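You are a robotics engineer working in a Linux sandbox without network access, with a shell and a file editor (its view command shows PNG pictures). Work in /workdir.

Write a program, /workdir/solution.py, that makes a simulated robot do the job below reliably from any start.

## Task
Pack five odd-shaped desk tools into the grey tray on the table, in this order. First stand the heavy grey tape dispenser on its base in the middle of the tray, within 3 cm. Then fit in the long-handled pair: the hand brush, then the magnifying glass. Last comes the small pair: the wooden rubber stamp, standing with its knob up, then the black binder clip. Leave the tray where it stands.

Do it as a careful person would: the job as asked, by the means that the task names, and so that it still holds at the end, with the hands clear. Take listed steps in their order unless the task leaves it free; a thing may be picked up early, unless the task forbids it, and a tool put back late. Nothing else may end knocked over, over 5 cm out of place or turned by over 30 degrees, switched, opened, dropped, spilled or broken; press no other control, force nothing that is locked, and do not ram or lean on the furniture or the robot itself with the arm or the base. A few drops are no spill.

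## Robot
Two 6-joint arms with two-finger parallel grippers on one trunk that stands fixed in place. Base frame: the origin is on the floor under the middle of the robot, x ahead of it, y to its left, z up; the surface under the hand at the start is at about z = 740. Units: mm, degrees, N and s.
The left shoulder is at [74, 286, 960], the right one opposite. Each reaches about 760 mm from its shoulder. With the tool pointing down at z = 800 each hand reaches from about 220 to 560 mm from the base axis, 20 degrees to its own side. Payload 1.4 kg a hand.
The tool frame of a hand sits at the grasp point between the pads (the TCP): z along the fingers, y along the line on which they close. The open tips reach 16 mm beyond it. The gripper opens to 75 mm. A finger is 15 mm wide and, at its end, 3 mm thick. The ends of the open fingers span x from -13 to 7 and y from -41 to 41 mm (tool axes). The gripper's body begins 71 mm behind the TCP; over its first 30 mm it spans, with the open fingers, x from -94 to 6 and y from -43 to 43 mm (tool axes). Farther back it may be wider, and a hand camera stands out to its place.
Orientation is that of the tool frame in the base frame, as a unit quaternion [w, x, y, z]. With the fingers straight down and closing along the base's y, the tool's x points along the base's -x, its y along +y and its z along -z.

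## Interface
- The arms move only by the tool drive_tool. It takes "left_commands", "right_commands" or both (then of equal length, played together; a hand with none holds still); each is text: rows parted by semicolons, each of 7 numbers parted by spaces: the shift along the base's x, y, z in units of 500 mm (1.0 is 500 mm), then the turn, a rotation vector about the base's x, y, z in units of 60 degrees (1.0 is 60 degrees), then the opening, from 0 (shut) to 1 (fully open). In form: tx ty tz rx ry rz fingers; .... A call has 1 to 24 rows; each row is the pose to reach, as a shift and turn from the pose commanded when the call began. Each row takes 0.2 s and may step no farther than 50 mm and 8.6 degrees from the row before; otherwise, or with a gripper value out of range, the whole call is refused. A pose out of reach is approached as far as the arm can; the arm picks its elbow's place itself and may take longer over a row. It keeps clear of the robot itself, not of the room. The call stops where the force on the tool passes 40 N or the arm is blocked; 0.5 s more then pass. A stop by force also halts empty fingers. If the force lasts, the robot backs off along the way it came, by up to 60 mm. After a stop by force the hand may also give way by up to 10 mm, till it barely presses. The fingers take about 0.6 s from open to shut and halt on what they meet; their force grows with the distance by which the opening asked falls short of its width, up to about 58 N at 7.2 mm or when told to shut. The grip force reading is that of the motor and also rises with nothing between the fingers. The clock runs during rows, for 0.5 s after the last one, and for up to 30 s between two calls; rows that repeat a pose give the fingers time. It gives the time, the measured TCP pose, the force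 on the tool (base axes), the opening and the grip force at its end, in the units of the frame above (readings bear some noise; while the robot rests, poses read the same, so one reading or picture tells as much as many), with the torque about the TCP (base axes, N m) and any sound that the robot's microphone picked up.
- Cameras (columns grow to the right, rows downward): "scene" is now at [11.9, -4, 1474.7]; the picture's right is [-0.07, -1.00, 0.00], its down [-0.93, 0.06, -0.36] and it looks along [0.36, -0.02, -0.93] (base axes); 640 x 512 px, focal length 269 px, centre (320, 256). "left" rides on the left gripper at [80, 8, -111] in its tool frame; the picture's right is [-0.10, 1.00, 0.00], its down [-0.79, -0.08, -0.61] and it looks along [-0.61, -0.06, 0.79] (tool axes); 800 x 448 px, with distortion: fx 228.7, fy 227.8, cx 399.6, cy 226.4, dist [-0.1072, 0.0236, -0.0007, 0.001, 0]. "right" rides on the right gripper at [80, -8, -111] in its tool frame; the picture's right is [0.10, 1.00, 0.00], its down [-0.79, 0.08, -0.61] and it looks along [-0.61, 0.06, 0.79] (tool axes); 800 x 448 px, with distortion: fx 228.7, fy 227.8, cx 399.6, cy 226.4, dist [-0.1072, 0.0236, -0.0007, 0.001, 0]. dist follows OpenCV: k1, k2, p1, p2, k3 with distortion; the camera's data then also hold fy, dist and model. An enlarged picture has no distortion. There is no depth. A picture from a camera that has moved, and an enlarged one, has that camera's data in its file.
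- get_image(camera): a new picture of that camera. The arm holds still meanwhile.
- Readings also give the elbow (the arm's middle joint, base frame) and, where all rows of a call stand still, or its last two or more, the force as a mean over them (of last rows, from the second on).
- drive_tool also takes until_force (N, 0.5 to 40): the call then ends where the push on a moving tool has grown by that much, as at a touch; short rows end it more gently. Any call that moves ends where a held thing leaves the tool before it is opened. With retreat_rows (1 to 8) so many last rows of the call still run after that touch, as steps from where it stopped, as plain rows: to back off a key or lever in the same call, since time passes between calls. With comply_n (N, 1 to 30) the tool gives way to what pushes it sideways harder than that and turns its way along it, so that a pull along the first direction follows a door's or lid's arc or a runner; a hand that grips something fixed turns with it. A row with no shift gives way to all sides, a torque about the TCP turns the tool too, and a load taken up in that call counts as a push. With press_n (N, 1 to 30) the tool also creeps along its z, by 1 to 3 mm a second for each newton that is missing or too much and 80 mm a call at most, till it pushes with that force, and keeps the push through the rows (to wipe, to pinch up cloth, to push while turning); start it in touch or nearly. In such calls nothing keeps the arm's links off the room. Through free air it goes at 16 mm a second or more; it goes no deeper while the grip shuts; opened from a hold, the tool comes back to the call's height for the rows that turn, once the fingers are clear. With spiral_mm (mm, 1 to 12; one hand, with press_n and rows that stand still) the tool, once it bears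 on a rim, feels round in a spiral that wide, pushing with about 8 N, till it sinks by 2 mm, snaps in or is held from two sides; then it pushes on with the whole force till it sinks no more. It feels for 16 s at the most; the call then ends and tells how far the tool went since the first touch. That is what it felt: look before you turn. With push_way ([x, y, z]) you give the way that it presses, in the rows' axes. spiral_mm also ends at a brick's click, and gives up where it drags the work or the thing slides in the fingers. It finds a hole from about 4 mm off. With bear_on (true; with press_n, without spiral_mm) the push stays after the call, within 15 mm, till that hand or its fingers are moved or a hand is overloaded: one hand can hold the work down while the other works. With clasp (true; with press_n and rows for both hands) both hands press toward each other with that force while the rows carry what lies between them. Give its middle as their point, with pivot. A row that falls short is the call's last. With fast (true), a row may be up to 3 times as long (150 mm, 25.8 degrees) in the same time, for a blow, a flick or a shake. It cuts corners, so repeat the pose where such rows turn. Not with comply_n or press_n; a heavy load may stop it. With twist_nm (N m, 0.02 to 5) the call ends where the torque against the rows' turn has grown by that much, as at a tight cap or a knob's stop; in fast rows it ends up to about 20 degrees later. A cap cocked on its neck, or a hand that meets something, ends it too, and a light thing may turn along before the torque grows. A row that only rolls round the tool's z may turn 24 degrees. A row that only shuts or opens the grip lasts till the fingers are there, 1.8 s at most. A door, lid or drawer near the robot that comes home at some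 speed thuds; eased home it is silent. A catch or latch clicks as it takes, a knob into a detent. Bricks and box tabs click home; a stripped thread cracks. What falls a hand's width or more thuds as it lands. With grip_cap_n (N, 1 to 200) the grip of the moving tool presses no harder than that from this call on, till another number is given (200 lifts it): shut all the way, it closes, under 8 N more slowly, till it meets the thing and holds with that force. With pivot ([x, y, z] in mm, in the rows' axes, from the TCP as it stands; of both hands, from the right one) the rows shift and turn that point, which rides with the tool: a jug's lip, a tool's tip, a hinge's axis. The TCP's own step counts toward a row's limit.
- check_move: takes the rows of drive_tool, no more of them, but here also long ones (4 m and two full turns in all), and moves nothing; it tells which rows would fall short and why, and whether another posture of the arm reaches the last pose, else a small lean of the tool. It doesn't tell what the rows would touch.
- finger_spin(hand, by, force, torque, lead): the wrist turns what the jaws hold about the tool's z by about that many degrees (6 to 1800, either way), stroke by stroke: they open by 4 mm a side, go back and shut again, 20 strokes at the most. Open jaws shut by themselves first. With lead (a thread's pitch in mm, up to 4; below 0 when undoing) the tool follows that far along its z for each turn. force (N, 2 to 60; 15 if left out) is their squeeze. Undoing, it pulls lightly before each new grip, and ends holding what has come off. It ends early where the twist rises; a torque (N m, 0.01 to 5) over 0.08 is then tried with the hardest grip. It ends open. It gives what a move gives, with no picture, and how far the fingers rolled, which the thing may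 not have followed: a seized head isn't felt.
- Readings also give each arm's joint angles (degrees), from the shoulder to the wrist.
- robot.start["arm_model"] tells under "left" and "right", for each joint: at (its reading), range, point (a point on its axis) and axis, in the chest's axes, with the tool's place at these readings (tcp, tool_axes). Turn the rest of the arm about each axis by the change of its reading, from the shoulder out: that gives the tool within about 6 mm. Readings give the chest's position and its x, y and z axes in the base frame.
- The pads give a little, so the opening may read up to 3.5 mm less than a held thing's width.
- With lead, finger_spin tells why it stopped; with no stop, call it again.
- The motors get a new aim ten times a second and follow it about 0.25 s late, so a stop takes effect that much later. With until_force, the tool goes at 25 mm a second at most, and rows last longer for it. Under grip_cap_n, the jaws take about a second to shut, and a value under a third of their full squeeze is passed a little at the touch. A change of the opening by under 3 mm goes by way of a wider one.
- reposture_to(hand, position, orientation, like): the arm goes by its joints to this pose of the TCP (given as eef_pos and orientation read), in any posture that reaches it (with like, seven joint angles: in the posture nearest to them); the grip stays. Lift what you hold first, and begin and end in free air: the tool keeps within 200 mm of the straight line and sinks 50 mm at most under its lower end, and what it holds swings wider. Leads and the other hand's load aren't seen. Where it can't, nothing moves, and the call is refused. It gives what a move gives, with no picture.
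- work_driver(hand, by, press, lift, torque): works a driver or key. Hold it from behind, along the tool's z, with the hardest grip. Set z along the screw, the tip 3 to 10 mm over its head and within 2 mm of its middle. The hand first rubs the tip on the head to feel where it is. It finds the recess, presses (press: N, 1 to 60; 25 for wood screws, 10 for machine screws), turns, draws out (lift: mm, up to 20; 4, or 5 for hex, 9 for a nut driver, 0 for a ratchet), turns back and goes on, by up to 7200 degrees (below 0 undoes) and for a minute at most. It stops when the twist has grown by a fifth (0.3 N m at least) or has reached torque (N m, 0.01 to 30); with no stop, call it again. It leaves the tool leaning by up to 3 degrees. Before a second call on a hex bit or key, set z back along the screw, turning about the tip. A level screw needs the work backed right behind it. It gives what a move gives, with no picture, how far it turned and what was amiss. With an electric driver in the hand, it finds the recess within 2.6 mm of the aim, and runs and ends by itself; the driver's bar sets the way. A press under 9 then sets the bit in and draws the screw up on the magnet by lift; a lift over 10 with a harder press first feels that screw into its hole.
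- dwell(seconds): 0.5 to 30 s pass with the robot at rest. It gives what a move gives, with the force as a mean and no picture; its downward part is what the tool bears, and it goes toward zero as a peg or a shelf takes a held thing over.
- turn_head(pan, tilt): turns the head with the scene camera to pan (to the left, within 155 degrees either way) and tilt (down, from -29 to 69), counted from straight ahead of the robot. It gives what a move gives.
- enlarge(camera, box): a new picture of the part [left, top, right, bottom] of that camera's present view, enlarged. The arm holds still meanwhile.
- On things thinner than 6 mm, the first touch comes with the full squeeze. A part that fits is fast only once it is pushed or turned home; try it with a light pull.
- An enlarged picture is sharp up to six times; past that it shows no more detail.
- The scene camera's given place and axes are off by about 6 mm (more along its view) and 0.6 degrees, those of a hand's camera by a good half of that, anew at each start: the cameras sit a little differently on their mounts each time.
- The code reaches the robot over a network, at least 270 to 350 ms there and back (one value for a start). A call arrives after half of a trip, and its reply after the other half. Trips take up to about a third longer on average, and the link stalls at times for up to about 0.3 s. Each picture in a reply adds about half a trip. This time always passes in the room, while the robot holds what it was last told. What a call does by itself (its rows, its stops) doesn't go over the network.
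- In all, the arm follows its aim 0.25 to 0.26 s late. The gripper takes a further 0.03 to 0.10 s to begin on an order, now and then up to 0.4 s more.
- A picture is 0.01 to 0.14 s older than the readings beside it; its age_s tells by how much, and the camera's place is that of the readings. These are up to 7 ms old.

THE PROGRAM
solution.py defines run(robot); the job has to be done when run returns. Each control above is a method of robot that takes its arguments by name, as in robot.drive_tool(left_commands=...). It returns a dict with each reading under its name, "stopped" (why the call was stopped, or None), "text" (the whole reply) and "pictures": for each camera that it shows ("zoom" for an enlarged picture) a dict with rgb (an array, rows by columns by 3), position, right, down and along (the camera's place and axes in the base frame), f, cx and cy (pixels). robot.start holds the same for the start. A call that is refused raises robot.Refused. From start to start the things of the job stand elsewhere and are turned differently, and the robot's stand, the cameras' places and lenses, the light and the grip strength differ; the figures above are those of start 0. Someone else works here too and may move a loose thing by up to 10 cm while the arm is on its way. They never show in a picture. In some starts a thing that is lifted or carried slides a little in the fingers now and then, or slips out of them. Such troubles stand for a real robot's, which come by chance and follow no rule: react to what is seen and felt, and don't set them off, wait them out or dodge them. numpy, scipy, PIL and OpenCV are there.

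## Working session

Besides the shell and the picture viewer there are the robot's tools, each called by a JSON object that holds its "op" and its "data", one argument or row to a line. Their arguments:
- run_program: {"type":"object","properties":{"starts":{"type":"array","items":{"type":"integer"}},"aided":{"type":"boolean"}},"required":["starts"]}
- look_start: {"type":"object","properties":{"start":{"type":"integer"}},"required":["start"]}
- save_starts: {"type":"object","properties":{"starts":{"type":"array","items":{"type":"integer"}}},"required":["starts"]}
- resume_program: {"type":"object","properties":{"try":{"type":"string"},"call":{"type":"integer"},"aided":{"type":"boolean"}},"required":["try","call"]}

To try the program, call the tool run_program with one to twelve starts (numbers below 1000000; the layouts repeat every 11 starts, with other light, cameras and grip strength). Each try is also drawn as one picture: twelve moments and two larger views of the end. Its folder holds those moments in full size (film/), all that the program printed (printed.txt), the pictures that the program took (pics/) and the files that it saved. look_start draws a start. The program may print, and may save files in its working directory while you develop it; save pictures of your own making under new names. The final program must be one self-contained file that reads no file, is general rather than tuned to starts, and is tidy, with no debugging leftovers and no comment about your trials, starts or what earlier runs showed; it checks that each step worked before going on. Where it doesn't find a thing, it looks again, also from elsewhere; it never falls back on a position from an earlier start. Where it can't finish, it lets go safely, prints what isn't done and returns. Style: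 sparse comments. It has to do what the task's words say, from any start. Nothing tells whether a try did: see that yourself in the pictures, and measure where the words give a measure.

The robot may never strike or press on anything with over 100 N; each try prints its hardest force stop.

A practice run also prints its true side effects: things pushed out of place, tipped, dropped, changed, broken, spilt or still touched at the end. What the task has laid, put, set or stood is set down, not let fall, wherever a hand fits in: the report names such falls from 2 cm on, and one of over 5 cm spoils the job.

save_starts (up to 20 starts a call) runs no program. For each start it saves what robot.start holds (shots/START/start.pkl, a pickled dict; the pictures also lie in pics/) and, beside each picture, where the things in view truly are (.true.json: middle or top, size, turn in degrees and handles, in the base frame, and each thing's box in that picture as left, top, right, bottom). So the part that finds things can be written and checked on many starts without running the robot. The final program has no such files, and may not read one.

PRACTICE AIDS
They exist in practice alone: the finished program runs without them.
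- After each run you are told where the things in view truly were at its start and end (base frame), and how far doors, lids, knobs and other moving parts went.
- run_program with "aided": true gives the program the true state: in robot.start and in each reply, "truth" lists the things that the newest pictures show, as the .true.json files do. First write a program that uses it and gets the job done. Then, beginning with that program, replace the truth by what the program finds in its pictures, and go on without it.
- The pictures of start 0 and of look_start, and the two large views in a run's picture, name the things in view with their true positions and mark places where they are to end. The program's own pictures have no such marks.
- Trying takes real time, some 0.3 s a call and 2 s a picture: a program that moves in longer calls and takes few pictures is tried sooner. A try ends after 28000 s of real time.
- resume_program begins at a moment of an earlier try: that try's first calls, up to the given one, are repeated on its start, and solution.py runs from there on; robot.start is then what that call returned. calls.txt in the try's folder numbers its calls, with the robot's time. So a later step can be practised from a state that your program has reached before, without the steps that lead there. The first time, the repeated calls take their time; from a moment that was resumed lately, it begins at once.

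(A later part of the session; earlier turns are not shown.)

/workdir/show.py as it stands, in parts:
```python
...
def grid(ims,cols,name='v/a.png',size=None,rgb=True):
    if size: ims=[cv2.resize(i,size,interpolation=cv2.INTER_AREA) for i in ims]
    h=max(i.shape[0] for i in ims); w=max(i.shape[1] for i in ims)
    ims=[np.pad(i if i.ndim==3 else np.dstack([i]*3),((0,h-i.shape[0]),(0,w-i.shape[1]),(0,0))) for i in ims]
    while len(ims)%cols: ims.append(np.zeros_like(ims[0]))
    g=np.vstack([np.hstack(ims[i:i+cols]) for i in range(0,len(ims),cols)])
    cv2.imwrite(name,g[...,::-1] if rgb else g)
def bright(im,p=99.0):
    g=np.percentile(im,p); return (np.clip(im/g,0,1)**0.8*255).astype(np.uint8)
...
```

{"op": "run_program", "data": {
  "starts": [5012,5013,5014,5015,5016,5017,5018,5019,5020,5021,5022,5023],
  "aided": false
}}

```text
start 5012: the program ran to its end; ended at 335 s after 214 calls; force stops 0; side effects: none; picture: runs/031_start5012/film.png
truly, at the start (base frame, mm): tape dispenser middle [506.0, -257.0, 776.0], turned -90.0 degrees; letter tray top [460.0, -33.0, 744.0], turned -90.0 degrees; hand brush middle [438.0, 145.0, 779.0], turned 0.0 degrees; magnifying glass middle [576.0, 317.0, 749.0], turned 121.0 degrees; rubber stamp middle [444.0, -385.0, 779.0], turned 106.0 degrees; binder clip middle [427.0, -224.0, 748.0], turned -123.0 degrees; letter tray middle [460.0, -33.0, 772.0], turned -90.0 degrees; pink notebook cover middle [704.0, 87.0, 785.0], turned to -0.0 degrees (shut 0.0, open 185.0); pink notebook middle [704.0, 89.0, 771.0], turned 4.0 degrees
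truly, at the end (base frame, mm): tape dispenser middle [471.0, -43.0, 780.0], turned -12.0 degrees; letter tray top [460.0, -33.0, 744.0], turned -90.0 degrees; hand brush middle [464.0, 37.0, 783.0], turned -5.0 degrees; magnifying glass middle [408.0, -107.0, 753.0], turned 170.0 degrees; rubber stamp middle [547.0, -123.0, 783.0], turned 179.0 degrees; binder clip middle [347.0, -17.0, 752.0], turned -90.0 degrees
truly, parts that move: pink notebook cover turns from 0 (shut) to 185 (open) degrees: -0 at the start, -0 to -0 on the way, -0 at the end; left box latch turns from 0 (shut) to 120 (open) degrees: 120 at the start, 120 to 120 on the way, 120 at the end; lilac notebook cover turns from 0 (shut) to 185 (open) degrees: -0 at the start, -0 to -0 on the way, -0 at the end; right box latch turns from 0 (shut) to 120 (open) degrees: 120 at the start, 120 to 120 on the way, 120 at the end; four-sticker case lid turns from 0 (shut) to 175 (open) degrees: -0 at the start, -0 to -0 on the way, -0 at the end; flowered notebook cover turns from 0 (shut) to 185 (open) degrees: -0 at the start, -0 to -0 on the way, -0 at the end; three-sticker case catch turns from 0 (shut) to 80 (open) degrees: -0 at the start, -0 to -0 on the way, -0 at the end; white notebook cover turns from 0 (shut) to 185 (open) degrees: -0 at the start, -0 to -0 on the way, -0 at the end
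All five tools are packed.

start 5013: the program ran to its end; ended at 339 s after 204 calls; force stops 0; side effects: none; picture: runs/031_start5013/film.png
truly, at the start (base frame, mm): tape dispenser middle [441.0, -243.0, 776.0], turned -90.0 degrees; letter tray top [410.0, 17.0, 744.0], turned -90.0 degrees; hand brush middle [390.0, 197.0, 779.0], turned -3.0 degrees; magnifying glass middle [451.0, 363.0, 749.0], turned 24.0 degrees; rubber stamp middle [355.0, -185.0, 779.0], turned 84.0 degrees; binder clip middle [332.0, -276.0, 748.0], turned -2.0 degrees; letter tray middle [410.0, 17.0, 772.0], turned -90.0 degrees; pink notebook cover middle [654.0, 137.0, 785.0], turned to -0.0 degrees (shut 0.0, open 185.0); pink notebook middle [654.0, 139.0, 771.0], turned 4.0 degrees; left box latch middle [684.0, -113.0, 876.0], turned to 120.0 degrees (shut 0.0, open 120.0); right box latch middle [684.0, -483.0, 876.0], turned to 120.0 degrees (shut 0.0, open 120.0); lilac notebook cover middle [700.0, -51.0, 778.0], turned to -0.0 degrees (shut 0.0, open 185.0)
truly, at the end (base frame, mm): tape dispenser middle [425.0, 5.0, 780.0], turned -12.0 degrees; letter tray top [410.0, 17.0, 744.0], turned -90.0 degrees; hand brush middle [414.0, 84.0, 783.0], turned -6.0 degrees; magnifying glass middle [294.0, -5.0, 753.0], turned -69.0 degrees; rubber stamp middle [530.0, -50.0, 783.0], turned 75.0 degrees; binder clip middle [395.0, -58.0, 752.0], turned 1.0 degrees
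truly, parts that move: pink notebook cover turns from 0 (shut) to 185 (open) degrees: -0 at the start, -0 to -0 on the way, -0 at the end; left box latch turns from 0 (shut) to 120 (open) degrees: 120 at the start, 120 to 120 on the way, 120 at the end; right box latch turns from 0 (shut) to 120 (open) degrees: 120 at the start, 120 to 120 on the way, 120 at the end; lilac notebook cover turns from 0 (shut) to 185 (open) degrees: -0 at the start, -0 to -0 on the way, -0 at the end; four-sticker case lid turns from 0 (shut) to 175 (open) degrees: -0 at the start, -0 to -0 on the way, -0 at the end; flowered notebook cover turns from 0 (shut) to 185 (open) degrees: -0 at the start, -0 to -0 on the way, -0 at the end; white notebook cover turns from 0 (shut) to 185 (open) degrees: -0 at the start, -0 to -0 on the way, -0 at the end; three-sticker case catch turns from 0 (shut) to 80 (open) degrees: -0 at the start, -0 to -0 on the way, -0 at the end
All five tools are packed.

start 5014: the program ran to its end; ended at 343 s after 221 calls; force stops 0; side effects: none; picture: runs/031_start5014/film.png
truly, at the start (base frame, mm): tape dispenser middle [460.0, -322.0, 776.0], turned -90.0 degrees; letter tray top [410.0, -33.0, 744.0], turned -90.0 degrees; hand brush middle [394.0, 122.0, 779.0], turned -2.0 degrees; magnifying glass middle [344.0, 319.0, 749.0], turned -103.0 degrees; rubber stamp middle [322.0, -360.0, 779.0], turned -70.0 degrees; binder clip middle [386.0, -217.0, 748.0], turned -166.0 degrees; letter tray middle [410.0, -33.0, 772.0], turned -90.0 degrees; left box latch middle [684.0, -163.0, 876.0], turned to 120.0 degrees (shut 0.0, open 120.0); pink notebook cover middle [654.0, 87.0, 785.0], turned to -0.0 degrees (shut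 0.0, open 185.0); pink notebook middle [654.0, 89.0, 771.0], turned 4.0 degrees; storage box middle [684.0, -348.0, 822.0], turned -90.0 degrees; lilac notebook cover middle [700.0, -101.0, 778.0], turned to -0.0 degrees (shut 0.0, open 185.0); lilac notebook middle [702.0, -100.0, 764.0], turned -111.0 degrees
truly, at the end (base frame, mm): tape dispenser middle [424.0, -44.0, 780.0], turned -12.0 degrees; letter tray top [410.0, -33.0, 744.0], turned -90.0 degrees; hand brush middle [409.0, 36.0, 783.0], turned -10.0 degrees; magnifying glass middle [357.0, -106.0, 753.0], turned 170.0 degrees; rubber stamp middle [506.0, -120.0, 783.0], turned 0.0 degrees; binder clip middle [289.0, -7.0, 752.0], turned -17.0 degrees
truly, parts that move: left box latch turns from 0 (shut) to 120 (open) degrees: 120 at the start, 120 to 120 on the way, 120 at the end; pink notebook cover turns from 0 (shut) to 185 (open) degrees: -0 at the start, -0 to -0 on the way, -0 at the end; lilac notebook cover turns from 0 (shut) to 185 (open) degrees: -0 at the start, -0 to -0 on the way, -0 at the end; right box latch turns from 0 (shut) to 120 (open) degrees: 120 at the start, 120 to 120 on the way, 120 at the end; four-sticker case lid turns from 0 (shut) to 175 (open) degrees: -0 at the start, -0 to -0 on the way, -0 at the end; flowered notebook cover turns from 0 (shut) to 185 (open) degrees: -0 at the start, -0 to -0 on the way, -0 at the end; white notebook cover turns from 0 (shut) to 185 (open) degrees: -0 at the start, -0 to -0 on the way, -0 at the end; three-sticker case catch turns from 0 (shut) to 80 (open) degrees: -0 at the start, -0 to -0 on the way, -0 at the end
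All five tools are packed.

start 5015: the program ran to its end; ended at 336 s after 217 calls; force stops 0; side effects: none; picture: runs/031_start5015/film.png
truly, at the start (base frame, mm): tape dispenser middle [552.0, -267.0, 776.0], turned -90.0 degrees; letter tray top [460.0, -33.0, 744.0], turned -90.0 degrees; hand brush middle [438.0, 145.0, 779.0], turned 0.0 degrees; magnifying glass middle [554.0, 304.0, 749.0], turned 43.0 degrees; rubber stamp middle [478.0, -255.0, 779.0], turned -95.0 degrees; binder clip middle [373.0, -298.0, 748.0], turned -176.0 degrees; letter tray middle [460.0, -33.0, 772.0], turned -90.0 degrees; pink notebook cover middle [704.0, 87.0, 785.0], turned to -0.0 degrees (shut 0.0, open 185.0)
truly, at the end (base frame, mm): tape dispenser middle [468.0, -46.0, 780.0], turned 167.0 degrees; letter tray top [460.0, -33.0, 744.0], turned -90.0 degrees; hand brush middle [469.0, 34.0, 783.0], turned -5.0 degrees; magnifying glass middle [340.0, -55.0, 753.0], turned -75.0 degrees; rubber stamp middle [579.0, -92.0, 783.0], turned -105.0 degrees; binder clip middle [440.0, -112.0, 752.0], turned -1.0 degrees
truly, parts that move: pink notebook cover turns from 0 (shut) to 185 (open) degrees: -0 at the start, -0 to -0 on the way, -0 at the end; left box latch turns from 0 (shut) to 120 (open) degrees: 120 at the start, 120 to 120 on the way, 120 at the end; lilac notebook cover turns from 0 (shut) to 185 (open) degrees: -0 at the start, -0 to -0 on the way, -0 at the end; right box latch turns from 0 (shut) to 120 (open) degrees: 120 at the start, 120 to 120 on the way, 120 at the end; four-sticker case lid turns from 0 (shut) to 175 (open) degrees: -0 at the start, -0 to -0 on the way, -0 at the end; three-sticker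 case catch turns from 0 (shut) to 80 (open) degrees: -0 at the start, -0 to -0 on the way, -0 at the end; flowered notebook cover turns from 0 (shut) to 185 (open) degrees: -0 at the start, -0 to -0 on the way, -0 at the end
All five tools are packed.

start 5016: the program ran to its end; ended at 366 s after 225 calls; force stops 0; side effects: none; picture: runs/031_start5016/film.png
truly, at the start (base frame, mm): tape dispenser middle [431.0, -403.0, 776.0], turned -90.0 degrees; letter tray top [410.0, -33.0, 744.0], turned -90.0 degrees; hand brush middle [388.0, 145.0, 779.0], turned 0.0 degrees; magnifying glass middle [466.0, 290.0, 749.0], turned 71.0 degrees; rubber stamp middle [338.0, -398.0, 779.0], turned -66.0 degrees; binder clip middle [327.0, -212.0, 748.0], turned 108.0 degrees; letter tray middle [410.0, -33.0, 772.0], turned -90.0 degrees; left box latch middle [684.0, -163.0, 876.0], turned to 120.0 degrees (shut 0.0, open 120.0); storage box middle [684.0, -348.0, 822.0], turned -90.0 degrees; pink notebook cover middle [654.0, 87.0, 785.0], turned to -0.0 degrees (shut 0.0, open 185.0); lilac notebook cover middle [700.0, -101.0, 778.0], turned to -0.0 degrees (shut 0.0, open 185.0); pink notebook middle [654.0, 89.0, 771.0], turned 4.0 degrees; lilac notebook middle [702.0, -100.0, 764.0], turned -111.0 degrees
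truly, at the end (base frame, mm): tape dispenser middle [419.0, -45.0, 780.0], turned -12.0 degrees; letter tray top [410.0, -33.0, 744.0], turned -90.0 degrees; hand brush middle [413.0, 35.0, 783.0], turned -5.0 degrees; magnifying glass middle [295.0, -55.0, 753.0], turned -70.0 degrees; rubber stamp middle [526.0, -94.0, 783.0], turned 60.0 degrees; binder clip middle [386.0, -110.0, 752.0], turned 150.0 degrees
truly, parts that move: left box latch turns from 0 (shut) to 120 (open) degrees: 120 at the start, 120 to 120 on the way, 120 at the end; pink notebook cover turns from 0 (shut) to 185 (open) degrees: -0 at the start, -0 to -0 on the way, -0 at the end; lilac notebook cover turns from 0 (shut) to 185 (open) degrees: -0 at the start, -0 to -0 on the way, -0 at the end; right box latch turns from 0 (shut) to 120 (open) degrees: 120 at the start, 120 to 120 on the way, 120 at the end; four-sticker case lid turns from 0 (shut) to 175 (open) degrees: -0 at the start, -0 to -0 on the way, -0 at the end; flowered notebook cover turns from 0 (shut) to 185 (open) degrees: -0 at the start, -0 to -0 on the way, -0 at the end; three-sticker case catch turns from 0 (shut) to 80 (open) degrees: -0 at the start, -0 to -0 on the way, -0 at the end
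the binder clip isn't where it was
All five tools are packed.

start 5017: the program ran to its end; ended at 361 s after 224 calls; force stops 0; side effects: none; picture: runs/031_start5017/film.png
truly, at the start (base frame, mm): tape dispenser middle [515.0, -421.0, 776.0], turned -90.0 degrees; letter tray top [460.0, -33.0, 744.0], turned -90.0 degrees; hand brush middle [438.0, 124.0, 779.0], turned 0.0 degrees; magnifying glass middle [457.0, 347.0, 749.0], turned -31.0 degrees; rubber stamp middle [527.0, -297.0, 779.0], turned -60.0 degrees; binder clip middle [462.0, -203.0, 748.0], turned -143.0 degrees; letter tray middle [460.0, -33.0, 772.0], turned -90.0 degrees; left box latch middle [734.0, -163.0, 876.0], turned to 120.0 degrees (shut 0.0, open 120.0); storage box middle [734.0, -348.0, 822.0], turned -90.0 degrees
truly, at the end (base frame, mm): tape dispenser middle [472.0, -45.0, 780.0], turned -12.0 degrees; letter tray top [460.0, -33.0, 744.0], turned -90.0 degrees; hand brush middle [460.0, 33.0, 783.0], turned -11.0 degrees; magnifying glass middle [337.0, -58.0, 753.0], turned -76.0 degrees; rubber stamp middle [581.0, -94.0, 783.0], turned -105.0 degrees; binder clip middle [447.0, -110.0, 752.0], turned -90.0 degrees
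truly, parts that move: left box latch turns from 0 (shut) to 120 (open) degrees: 120 at the start, 120 to 120 on the way, 120 at the end; right box latch turns from 0 (shut) to 120 (open) degrees: 120 at the start, 120 to 120 on the way, 120 at the end; lilac notebook cover turns from 0 (shut) to 185 (open) degrees: -0 at the start, -0 to -0 on the way, -0 at the end; pink notebook cover turns from 0 (shut) to 185 (open) degrees: -0 at the start, -0 to -0 on the way, -0 at the end; four-sticker case lid turns from 0 (shut) to 175 (open) degrees: -0 at the start, -0 to -0 on the way, -0 at the end; flowered notebook cover turns from 0 (shut) to 185 (open) degrees: -0 at the start, -0 to -0 on the way, -0 at the end; three-sticker case catch turns from 0 (shut) to 80 (open) degrees: -0 at the start, -0 to -0 on the way, -0 at the end
the magnifying glass isn't where it was
All five tools are packed.

start 5018: the program ran to its end; ended at 352 s after 213 calls; force stops 0; side effects: none; picture: runs/031_start5018/film.png
truly, at the start (base frame, mm): tape dispenser middle [419.0, -373.0, 776.0], turned -90.0 degrees; letter tray top [366.0, 13.0, 744.0], turned -89.0 degrees; hand brush middle [338.0, 195.0, 779.0], turned 0.0 degrees; magnifying glass middle [342.0, 314.0, 749.0], turned 156.0 degrees; rubber stamp middle [338.0, -274.0, 779.0], turned -144.0 degrees; binder clip middle [300.0, -180.0, 748.0], turned -49.0 degrees; letter tray middle [366.0, 13.0, 772.0], turned -89.0 degrees; pink notebook cover middle [604.0, 137.0, 785.0], turned to -0.0 degrees (shut 0.0, open 185.0); pink notebook middle [604.0, 139.0, 771.0], turned 4.0 degrees; left box latch middle [634.0, -113.0, 876.0], turned to 120.0 degrees (shut 0.0, open 120.0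); lilac notebook cover middle [650.0, -51.0, 778.0], turned to -0.0 degrees (shut 0.0, open 185.0); storage box middle [634.0, -298.0, 822.0], turned -90.0 degrees; lilac notebook middle [652.0, -50.0, 764.0], turned -111.0 degrees
truly, at the end (base frame, mm): tape dispenser middle [377.0, 1.0, 780.0], turned -11.0 degrees; letter tray top [366.0, 13.0, 744.0], turned -89.0 degrees; hand brush middle [370.0, 81.0, 783.0], turned -4.0 degrees; magnifying glass middle [316.0, -61.0, 753.0], turned 176.0 degrees; rubber stamp middle [490.0, -5.0, 783.0], turned -105.0 degrees; binder clip middle [242.0, 30.0, 752.0], turned 14.0 degrees
truly, parts that move: pink notebook cover turns from 0 (shut) to 185 (open) degrees: -0 at the start, -0 to -0 on the way, -0 at the end; left box latch turns from 0 (shut) to 120 (open) degrees: 120 at the start, 120 to 120 on the way, 120 at the end; lilac notebook cover turns from 0 (shut) to 185 (open) degrees: -0 at the start, -0 to -0 on the way, -0 at the end; right box latch turns from 0 (shut) to 120 (open) degrees: 120 at the start, 120 to 120 on the way, 120 at the end; four-sticker case lid turns from 0 (shut) to 175 (open) degrees: -0 at the start, -0 to -0 on the way, -0 at the end; flowered notebook cover turns from 0 (shut) to 185 (open) degrees: -0 at the start, -0 to -0 on the way, -0 at the end; three-sticker case catch turns from 0 (shut) to 80 (open) degrees: -0 at the start, -0 to -0 on the way, -0 at the end
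All five tools are packed.

start 5019: the program ran to its end; ended at 335 s after 209 calls; force stops 0; side effects: none; picture: runs/031_start5019/film.png
truly, at the start (base frame, mm): tape dispenser middle [442.0, -325.0, 776.0], turned -90.0 degrees; letter tray top [410.0, 17.0, 744.0], turned -90.0 degrees; hand brush middle [388.0, 195.0, 779.0], turned 0.0 degrees; magnifying glass middle [406.0, 420.0, 749.0], turned 19.0 degrees; rubber stamp middle [324.0, -313.0, 779.0], turned -130.0 degrees; binder clip middle [417.0, -166.0, 748.0], turned -127.0 degrees; letter tray middle [410.0, 17.0, 772.0], turned -90.0 degrees; pink notebook cover middle [654.0, 137.0, 785.0], turned to -0.0 degrees (shut 0.0, open 185.0); pink notebook middle [654.0, 139.0, 771.0], turned 4.0 degrees; left box latch middle [684.0, -113.0, 876.0], turned to 120.0 degrees (shut 0.0, open 120.0); right box latch middle [684.0, -483.0, 876.0], turned to 120.0 degrees (shut 0.0, open 120.0); lilac notebook cover middle [700.0, -51.0, 778.0], turned to -0.0 degrees (shut 0.0, open 185.0)
truly, at the end (base frame, mm): tape dispenser middle [420.0, 7.0, 780.0], turned -12.0 degrees; letter tray top [410.0, 17.0, 744.0], turned -90.0 degrees; hand brush middle [415.0, 86.0, 783.0], turned -5.0 degrees; magnifying glass middle [293.0, -3.0, 753.0], turned -71.0 degrees; rubber stamp middle [521.0, -49.0, 783.0], turned -106.0 degrees; binder clip middle [403.0, -62.0, 752.0], turned -89.0 degrees
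truly, parts that move: pink notebook cover turns from 0 (shut) to 185 (open) degrees: -0 at the start, -0 to -0 on the way, -0 at the end; left box latch turns from 0 (shut) to 120 (open) degrees: 120 at the start, 120 to 120 on the way, 120 at the end; right box latch turns from 0 (shut) to 120 (open) degrees: 120 at the start, 120 to 120 on the way, 120 at the end; lilac notebook cover turns from 0 (shut) to 185 (open) degrees: -0 at the start, -0 to -0 on the way, -0 at the end; four-sticker case lid turns from 0 (shut) to 175 (open) degrees: -0 at the start, -0 to -0 on the way, -0 at the end; flowered notebook cover turns from 0 (shut) to 185 (open) degrees: -0 at the start, -0 to -0 on the way, -0 at the end; white notebook cover turns from 0 (shut) to 185 (open) degrees: -0 at the start, -0 to -0 on the way, -0 at the end; three-sticker case catch turns from 0 (shut) to 80 (open) degrees: -0 at the start, -0 to -0 on the way, -0 at the end
All five tools are packed.

start 5020: the program ran to its end; ended at 371 s after 232 calls; force stops 0; side effects: none; picture: runs/031_start5020/film.png
truly, at the start (base frame, mm): tape dispenser middle [516.0, -362.0, 776.0], turned -90.0 degrees; letter tray top [410.0, 17.0, 744.0], turned -90.0 degrees; hand brush middle [388.0, 195.0, 779.0], turned 0.0 degrees; magnifying glass middle [466.0, 372.0, 749.0], turned 153.0 degrees; rubber stamp middle [348.0, -391.0, 779.0], turned 38.0 degrees; binder clip middle [400.0, -166.0, 748.0], turned 112.0 degrees; letter tray middle [410.0, 17.0, 772.0], turned -90.0 degrees; pink notebook cover middle [654.0, 137.0, 785.0], turned to -0.0 degrees (shut 0.0, open 185.0); pink notebook middle [654.0, 139.0, 771.0], turned 4.0 degrees; right box latch middle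 [684.0, -483.0, 876.0], turned to 120.0 degrees (shut 0.0, open 120.0); left box latch middle [684.0, -113.0, 876.0], turned to 120.0 degrees (shut 0.0, open 120.0)
truly, at the end (base frame, mm): tape dispenser middle [424.0, 5.0, 780.0], turned -12.0 degrees; letter tray top [410.0, 18.0, 744.0], turned -90.0 degrees; hand brush middle [414.0, 86.0, 783.0], turned -5.0 degrees; magnifying glass middle [360.0, -55.0, 753.0], turned 175.0 degrees; rubber stamp middle [527.0, -47.0, 783.0], turned 59.0 degrees; binder clip middle [287.0, 42.0, 752.0], turned 180.0 degrees
truly, parts that move: pink notebook cover turns from 0 (shut) to 185 (open) degrees: -0 at the start, -0 to -0 on the way, -0 at the end; right box latch turns from 0 (shut) to 120 (open) degrees: 120 at the start, 120 to 120 on the way, 120 at the end; left box latch turns from 0 (shut) to 120 (open) degrees: 120 at the start, 120 to 120 on the way, 120 at the end; lilac notebook cover turns from 0 (shut) to 185 (open) degrees: -0 at the start, -0 to -0 on the way, -0 at the end; four-sticker case lid turns from 0 (shut) to 175 (open) degrees: -0 at the start, -0 to -0 on the way, -0 at the end; flowered notebook cover turns from 0 (shut) to 185 (open) degrees: -0 at the start, -0 to -0 on the way, -0 at the end; white notebook cover turns from 0 (shut) to 185 (open) degrees: -0 at the start, -0 to -0 on the way, -0 at the end
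the tape dispenser isn't where it was
something is in the way of the binder clip
All five tools are packed.

start 5021: the program ran to its end; ended at 324 s after 211 calls; force stops 0; side effects: none; picture: runs/031_start5021/film.png
truly, at the start (base frame, mm): tape dispenser middle [469.0, -364.0, 776.0], turned -90.0 degrees; letter tray top [360.0, 17.0, 744.0], turned -90.0 degrees; hand brush middle [339.0, 178.0, 779.0], turned -1.0 degrees; magnifying glass middle [368.0, 429.0, 749.0], turned 3.0 degrees; rubber stamp middle [311.0, -333.0, 779.0], turned -154.0 degrees; binder clip middle [386.0, -212.0, 748.0], turned -11.0 degrees; letter tray middle [360.0, 17.0, 772.0], turned -90.0 degrees; pink notebook cover middle [604.0, 137.0, 785.0], turned to -0.0 degrees (shut 0.0, open 185.0); pink notebook middle [604.0, 139.0, 771.0], turned 4.0 degrees; right box latch middle [634.0, -483.0, 876.0], turned to 120.0 degrees (shut 0.0, open 120.0); left box latch middle [634.0, -113.0, 876.0], turned to 120.0 degrees (shut 0.0, open 120.0); lilac notebook cover middle [650.0, -51.0, 778.0], turned to -0.0 degrees (shut 0.0, open 185.0); lilac notebook middle [652.0, -50.0, 764.0], turned -111.0 degrees
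truly, at the end (base frame, mm): tape dispenser middle [371.0, 5.0, 780.0], turned -13.0 degrees; letter tray top [360.0, 17.0, 744.0], turned -90.0 degrees; hand brush middle [364.0, 83.0, 783.0], turned -6.0 degrees; magnifying glass middle [243.0, -3.0, 753.0], turned -70.0 degrees; rubber stamp middle [475.0, -42.0, 783.0], turned -120.0 degrees; binder clip middle [337.0, -64.0, 752.0], turned 0.0 degrees; right box latch middle [634.0, -483.0, 876.0], turned to 120.0 degrees (shut 0.0, open 120.0)
truly, parts that move: pink notebook cover turns from 0 (shut) to 185 (open) degrees: -0 at the start, -0 to -0 on the way, -0 at the end; right box latch turns from 0 (shut) to 120 (open) degrees: 120 at the start, 120 to 120 on the way, 120 at the end; left box latch turns from 0 (shut) to 120 (open) degrees: 120 at the start, 120 to 120 on the way, 120 at the end; lilac notebook cover turns from 0 (shut) to 185 (open) degrees: -0 at the start, -0 to -0 on the way, -0 at the end; four-sticker case lid turns from 0 (shut) to 175 (open) degrees: -0 at the start, -0 to -0 on the way, -0 at the end; flowered notebook cover turns from 0 (shut) to 185 (open) degrees: -0 at the start, -0 to -0 on the way, -0 at the end; three-sticker case catch turns from 0 (shut) to 80 (open) degrees: -0 at the start, -0 to -0 on the way, -0 at the end
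All five tools are packed.

start 5022: the program ran to its end; ended at 328 s after 209 calls; force stops 0; side effects: none; picture: runs/031_start5022/film.png
truly, at the start (base frame, mm): tape dispenser middle [507.0, -272.0, 776.0], turned -90.0 degrees; letter tray top [410.0, 17.0, 744.0], turned -90.0 degrees; hand brush middle [389.0, 197.0, 779.0], turned 9.0 degrees; magnifying glass middle [561.0, 343.0, 749.0], turned -163.0 degrees; rubber stamp middle [356.0, -340.0, 779.0], turned 36.0 degrees; binder clip middle [452.0, -154.0, 748.0], turned 49.0 degrees; letter tray middle [410.0, 17.0, 772.0], turned -90.0 degrees; pink notebook cover middle [654.0, 137.0, 785.0], turned to -0.0 degrees (shut 0.0, open 185.0); pink notebook middle [654.0, 139.0, 771.0], turned 4.0 degrees; right box latch middle [684.0, -483.0, 876.0], turned to 120.0 degrees (shut 0.0, open 120.0); left box latch middle [684.0, -113.0, 876.0], turned to 120.0 degrees (shut 0.0, open 120.0)
truly, at the end (base frame, mm): tape dispenser middle [417.0, 8.0, 780.0], turned 168.0 degrees; letter tray top [410.0, 17.0, 744.0], turned -90.0 degrees; hand brush middle [416.0, 85.0, 783.0], turned -4.0 degrees; magnifying glass middle [358.0, -54.0, 753.0], turned 175.0 degrees; rubber stamp middle [524.0, -39.0, 783.0], turned 60.0 degrees; binder clip middle [289.0, 43.0, 752.0], turned 45.0 degrees
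truly, parts that move: pink notebook cover turns from 0 (shut) to 185 (open) degrees: -0 at the start, -0 to -0 on the way, -0 at the end; right box latch turns from 0 (shut) to 120 (open) degrees: 120 at the start, 120 to 120 on the way, 120 at the end; left box latch turns from 0 (shut) to 120 (open) degrees: 120 at the start, 120 to 120 on the way, 120 at the end; lilac notebook cover turns from 0 (shut) to 185 (open) degrees: -0 at the start, -0 to -0 on the way, -0 at the end; four-sticker case lid turns from 0 (shut) to 175 (open) degrees: -0 at the start, -0 to -0 on the way, -0 at the end; white notebook cover turns from 0 (shut) to 185 (open) degrees: -0 at the start, -0 to -0 on the way, -0 at the end; flowered notebook cover turns from 0 (shut) to 185 (open) degrees: -0 at the start, -0 to -0 on the way, -0 at the end; three-sticker case catch turns from 0 (shut) to 80 (open) degrees: -0 at the start, -0 to -0 on the way, -0 at the end
All five tools are packed.

start 5023: the program ran to its end; ended at 553 s after 278 calls; force stops 0; side effects: none; picture: runs/031_start5023/film.png
truly, at the start (base frame, mm): tape dispenser middle [506.0, -257.0, 776.0], turned -90.0 degrees; letter tray top [460.0, -33.0, 744.0], turned -90.0 degrees; hand brush middle [438.0, 145.0, 779.0], turned 0.0 degrees; magnifying glass middle [576.0, 317.0, 749.0], turned 121.0 degrees; rubber stamp middle [444.0, -385.0, 779.0], turned 106.0 degrees; binder clip middle [427.0, -224.0, 748.0], turned -123.0 degrees; letter tray middle [460.0, -33.0, 772.0], turned -90.0 degrees
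truly, at the end (base frame, mm): tape dispenser middle [476.0, -45.0, 780.0], turned -12.0 degrees; letter tray top [460.0, -33.0, 744.0], turned -90.0 degrees; hand brush middle [464.0, 34.0, 783.0], turned -4.0 degrees; magnifying glass middle [406.0, -111.0, 753.0], turned 165.0 degrees; rubber stamp middle [548.0, -118.0, 783.0], turned 166.0 degrees; binder clip middle [349.0, -20.0, 752.0], turned -104.0 degrees
truly, parts that move: left box latch turns from 0 (shut) to 120 (open) degrees: 120 at the start, 120 to 120 on the way, 120 at the end; lilac notebook cover turns from 0 (shut) to 185 (open) degrees: -0 at the start, -0 to -0 on the way, -0 at the end; right box latch turns from 0 (shut) to 120 (open) degrees: 120 at the start, 120 to 120 on the way, 120 at the end; four-sticker case lid turns from 0 (shut) to 175 (open) degrees: -0 at the start, -0 to -0 on the way, -0 at the end; pink notebook cover turns from 0 (shut) to 185 (open) degrees: -0 at the start, -0 to -0 on the way, -0 at the end; white notebook cover turns from 0 (shut) to 185 (open) degrees: -0 at the start, -0 to -0 on the way, -0 at the end; flowered notebook cover turns from 0 (shut) to 185 (open) degrees: -0 at the start, -0 to -0 on the way, -0 at the end; three-sticker case catch turns from 0 (shut) to 80 (open) degrees: -0 at the start, -0 to -0 on the way, -0 at the end
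the right hand has lost what it held
the tape dispenser isn't where it was
All five tools are packed.
```

```bash
cd /workdir && cmp solution.py final_v6.py && echo same; sed -n 1,115p runs/031_start5023/calls.txt | awk '{printf "%s:%s:%s  ", $1,$2,substr($4,1,5)} END {print ""}'; ls runs/031_start5023/pics | grep png | head -60 | tr '\n' ' '; ls runs/031_start5023/film; cat show.py
```

```text
same
1:3.6:drive  2:4.8:drive  3:6.3:turn_  4:6.6:get_i  5:7.1:enlar  6:7.6:enlar  7:19.1:enlar  8:27.1:enlar  9:27.6:enlar  10:28.2:enlar  11:54.9:enlar  12:60.8:enlar  13:62.9:enlar  14:65.5:enlar  15:66.1:enlar  16:66.7:enlar  17:67.8:enlar  18:69.0:enlar  19:70.0:enlar  20:72.1:check  21:72.4:check  22:76.3:drive  23:76.7:enlar  24:79.2:drive  25:79.6:enlar  26:82.7:drive  27:84.2:drive  28:85.5:drive  29:87.1:drive  30:88.8:drive  31:89.2:enlar  32:91.6:drive  33:92.9:drive  34:94.3:drive  35:94.7:enlar  36:97.7:drive  37:99.2:drive  38:100.9:drive  39:104.4:drive  40:104.8:enlar  41:105.3:enlar  42:108.7:enlar  43:114.2:enlar  44:114.8:enlar  45:123.0:enlar  46:123.7:enlar  47:147.8:enlar  48:148.4:enlar  49:150.1:check  50:150.4:check  51:153.9:drive  52:154.3:enlar  53:157.5:drive  54:161.2:drive  55:161.6:enlar  56:162.1:enlar  57:165.2:enlar  58:173.1:enlar  59:173.7:enlar  60:181.9:enlar  61:182.5:enlar  62:183.1:enlar  63:207.7:enlar  64:208.2:enlar  65:210.1:check  66:210.4:check  67:215.0:drive  68:215.3:enlar  69:218.1:drive  70:218.5:enlar  71:221.4:drive  72:223.1:drive  73:224.5:drive  74:226.0:drive  75:227.6:drive  76:228.0:enlar  77:231.1:drive  78:232.5:drive  79:234.0:drive  80:234.3:enlar  81:236.2:drive  82:241.2:drive  83:242.5:drive  84:242.8:enlar  85:244.3:check  86:245.8:drive  87:246.1:enlar  88:249.9:drive  89:251.8:drive  90:252.2:enlar  91:253.7:check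  92:255.7:drive  93:256.7:drive  94:258.0:drive  95:259.2:drive  96:260.3:drive  97:261.6:drive  98:262.6:drive  99:263.7:drive  100:264.1:enlar  101:266.1:drive  102:267.2:drive  103:268.3:drive  104:269.3:drive  105:270.4:drive  106:271.4:drive  107:272.9:drive  108:275.0:drive  109:276.5:drive  110:278.2:drive  111:278.5:enlar  112:280.7:drive  113:284.9:drive  114:285.2:enlar  115:285.7:enlar  
000_left.png 000_right.png 000_scene.png 005_scene.png 006_zoom.png 007_zoom.png 008_zoom.png 010_zoom.png 012_zoom.png 013_zoom.png 014_zoom.png 016_zoom.png 018_zoom.png 019_zoom.png 020_zoom.png 022_zoom.png 023_zoom.png 024_zoom.png 025_zoom.png 030_zoom.png 033_zoom.png 040_zoom.png 045_zoom.png 052_zoom.png 053_zoom.png 054_zoom.png 055_zoom.png 057_zoom.png 058_zoom.png 060_zoom.png 061_zoom.png 063_zoom.png 067_zoom.png 071_zoom.png 072_zoom.png 073_zoom.png 074_zoom.png 076_zoom.png 077_zoom.png 078_zoom.png 080_zoom.png 081_zoom.png 083_zoom.png 087_zoom.png 089_zoom.png 096_zoom.png 101_zoom.png 105_zoom.png 108_zoom.png 112_zoom.png 123_zoom.png 135_zoom.png 138_zoom.png 139_zoom.png 140_zoom.png 141_zoom.png 142_zoom.png 144_zoom.png 145_zoom.png 147_zoom.png 00_0s.png
01_19s.png
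02_66s.png
03_85s.png
04_114s.png
05_157s.png
06_221s.png
07_264s.png
08_336s.png
09_393s.png
10_489s.png
11_553s.png
import cv2,numpy as np,pickle
def load(run): return pickle.load(open(f'runs/{run}/log.pkl','rb'))
def grid(ims,cols,name='v/a.png',size=None,rgb=True):
    if size: ims=[cv2.resize(i,size,interpolation=cv2.INTER_AREA) for i in ims]
    h=max(i.shape[0] for i in ims); w=max(i.shape[1] for i in ims)
    ims=[np.pad(i if i.ndim==3 else np.dstack([i]*3),((0,h-i.shape[0]),(0,w-i.shape[1]),(0,0))) for i in ims]
    while len(ims)%cols: ims.append(np.zeros_like(ims[0]))
    g=np.vstack([np.hstack(ims[i:i+cols]) for i in range(0,len(ims),cols)])
    cv2.imwrite(name,g[...,::-1] if rgb else g)
def bright(im,p=99.0):
    g=np.percentile(im,p); return (np.clip(im/g,0,1)**0.8*255).astype(np.uint8)
def project(p,X):
    d=np.asarray(X,float)-p['position']; z=d@p['along']
    return np.stack([p['cx']+p['f']*(d@p['right'])/z,p['cy']+p.get('fy',p['f'])*(d@p['down'])/z],-1)
def rect(p,o,ax,ay,xr,yr,s=4,step=10,gridon=True):
    xs=np.arange(xr[0],xr[1],1/s); ys=np.arange(yr[1],yr[0],-1/s)
    X=np.array(o,float)+xs[None,:,None]*np.array(ax,float)+ys[:,None,None]*np.array(ay,float)
    uv=project(p,X).astype(np.float32)
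    im=bright(cv2.remap(p['rgb'],uv[...,0]-.5,uv[...,1]-.5,cv2.INTER_CUBIC)).copy()
    if gridon:
      for x in range(int(np.ceil(xr[0]/step))*step,xr[1],step):
        for y in range(int(np.ceil(yr[0]/step))*step,yr[1],step):
            u,v=int(round((x-xr[0])*s)),int(round((yr[1]-y)*s))
            cv2.circle(im,(u,v),2 if x%50==0 and y%50==0 else 1,(255,0,0) if x and y else (0,0,255),-1)
        if x%20==0: cv2.putText(im,str(x),(int((x-xr[0])*s)-10,12),0,.4,(255,0,255),1)
      for y in range(int(np.ceil(yr[0]/step))*step,yr[1],step):
        if y%20==0: cv2.putText(im,str(y),(0,int((yr[1]-y)*s)+4),0,.4,(255,0,255),1)
    return im
def T(l): return {t['name']:t for t in l['truth'] if 'centre' in t}
```

View /workdir/runs/031_start5023/film.png

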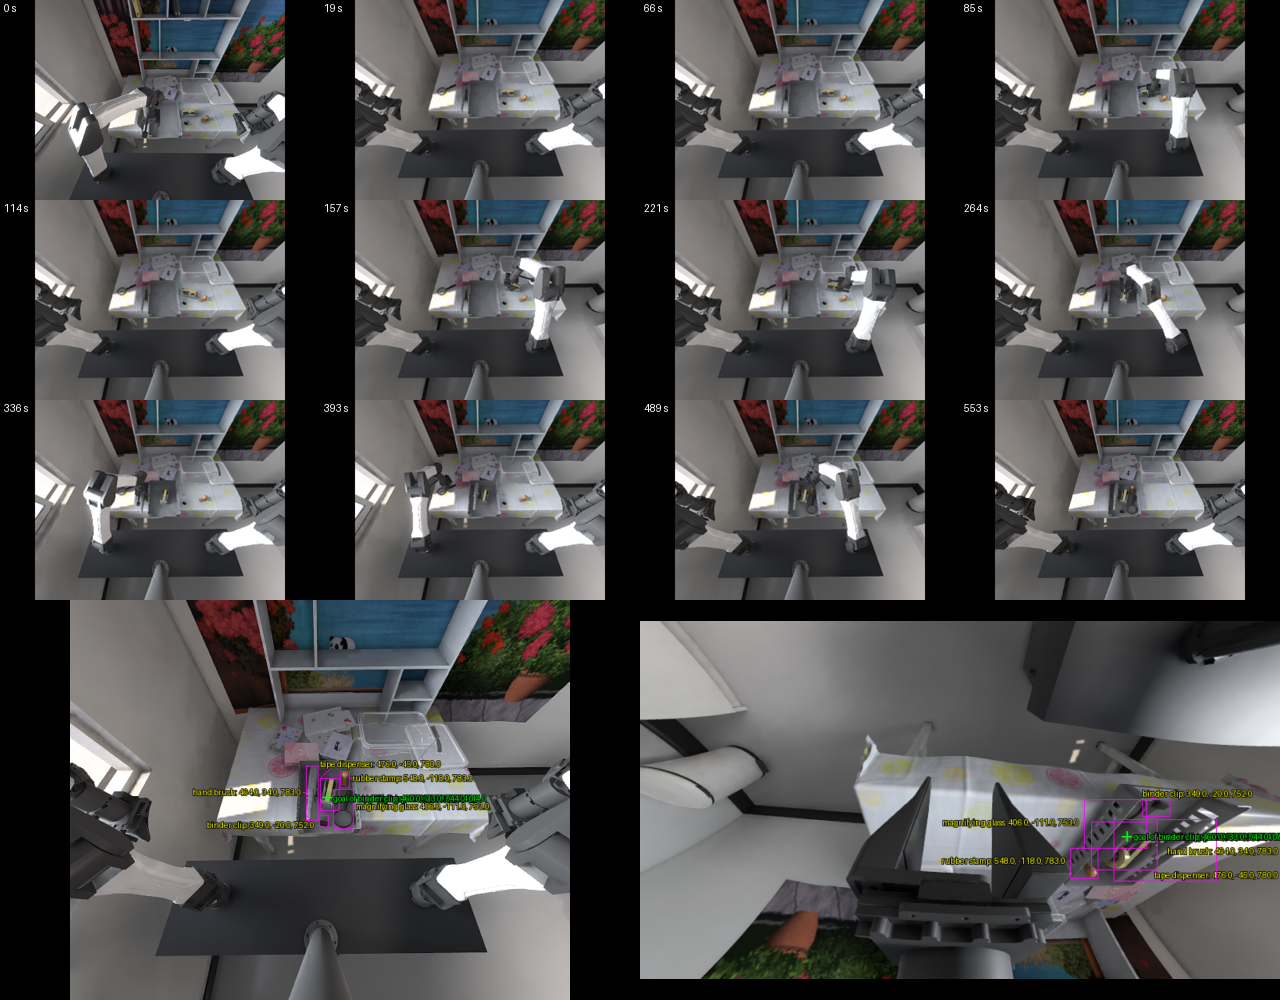

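```bash
cd /workdir && python - <<'E'
from show import *
d='runs/031_start5023/pics/'
ims=[]
for n in ('007','012','014','016','040','045','052','053','054','055','057','067'):
    im=bright(cv2.imread(d+n+'_zoom.png')[...,::-1]); im=cv2.resize(im,(480,int(480*im.shape[0]/im.shape[1]))).copy()
    cv2.putText(im,n,(5,25),0,.9,(255,0,255),2); ims.append(im)
grid(ims,4,'v/loss5023.png')
E
```

```text
(no output)
```

View /workdir/v/loss5023.png

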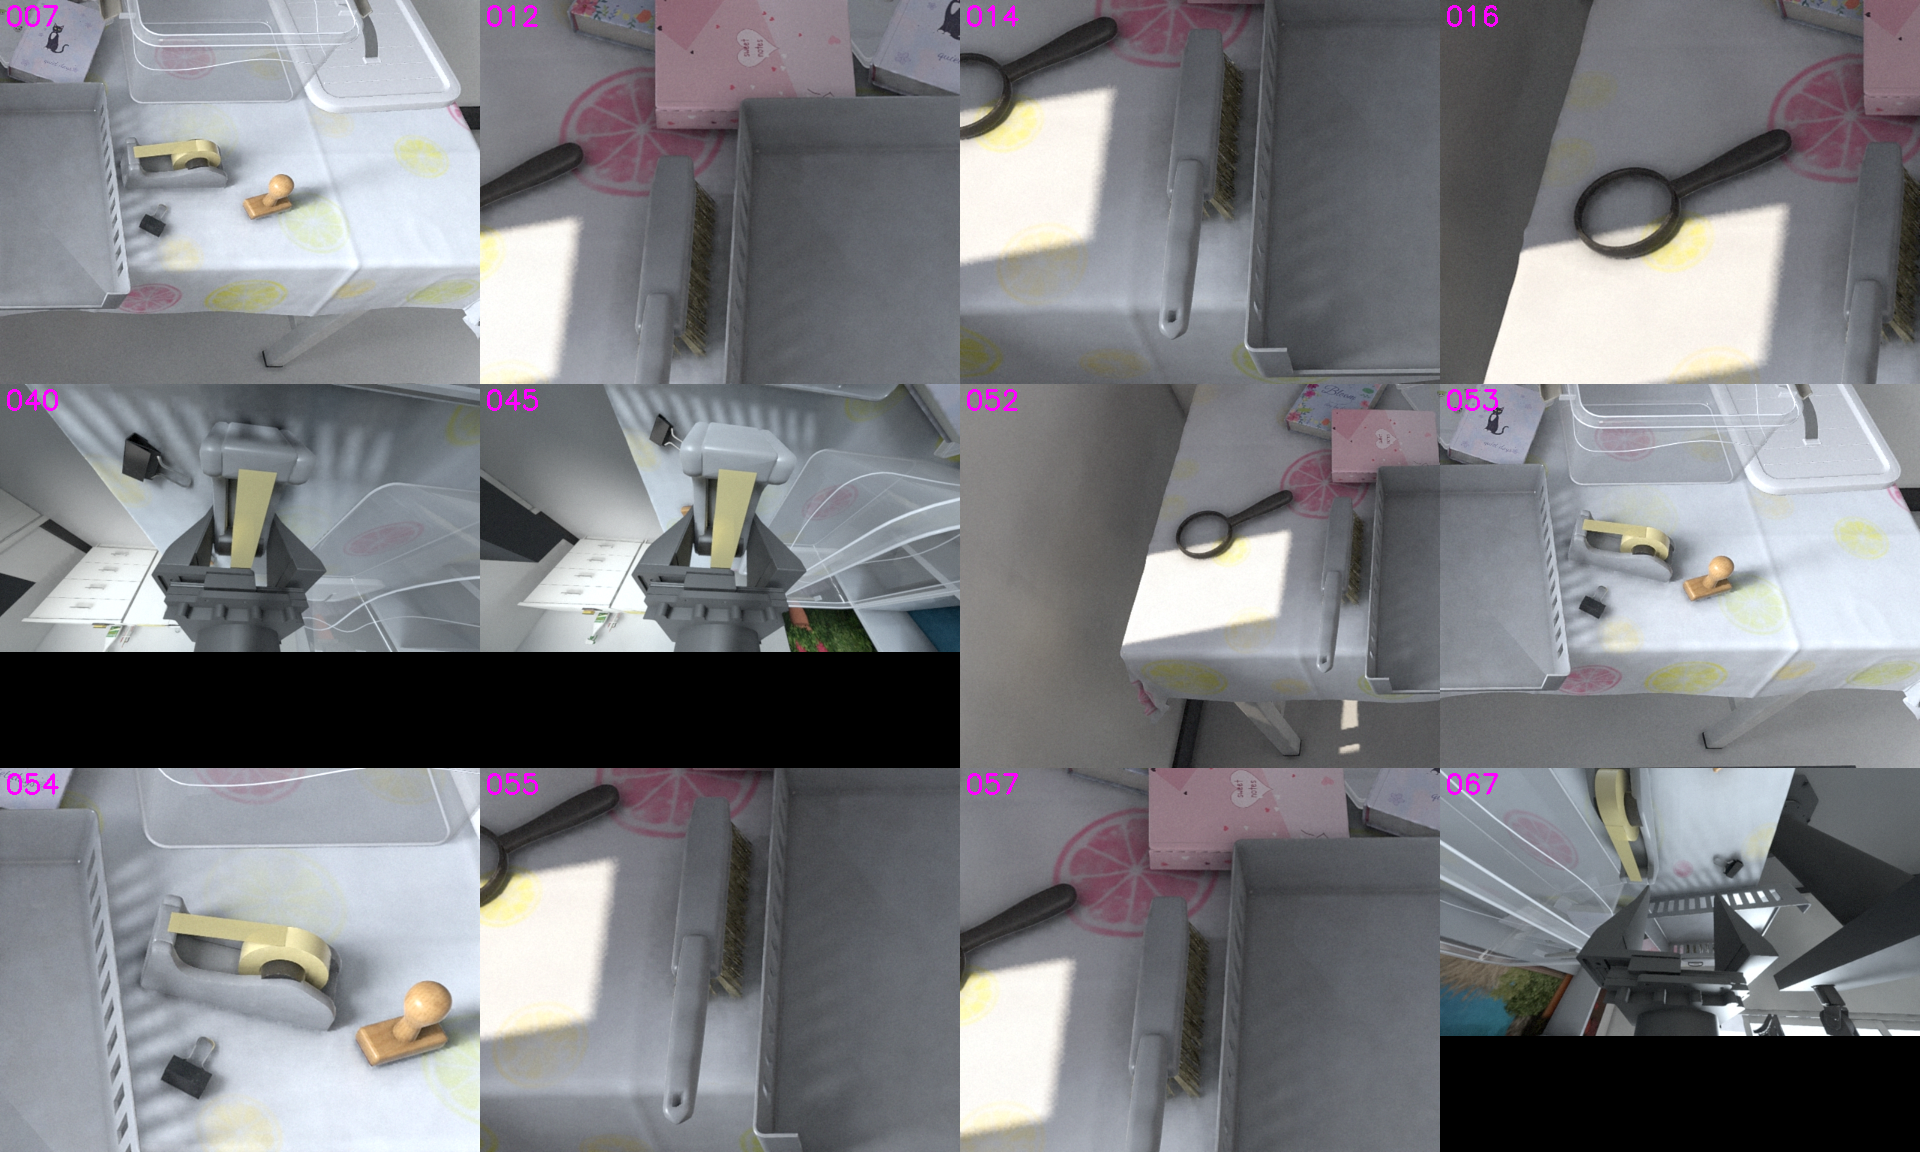

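```bash
cd /workdir && cmp solution.py final_v6.py && echo "same as tested v6" && python -m py_compile solution.py && echo compiles && wc -l solution.py && echo "--- file/truth/debug use:" && grep -nE "open\(|np\.load|pickle|imread|imwrite|\.save\(|truth|DEV|import os" solution.py; echo "--- imports:"; grep -nE "^(import|from) " solution.py
```

```text
same as tested v6
compiles
1642 solution.py
--- file/truth/debug use:
--- imports:
1:import copy
2:import itertools
3:from collections import Counter, namedtuple
4:from contextlib import suppress
6:import cv2
7:import numpy as np
8:from scipy.ndimage import median_filter
9:from scipy.spatial import ConvexHull
10:from scipy.spatial.transform import Rotation
```

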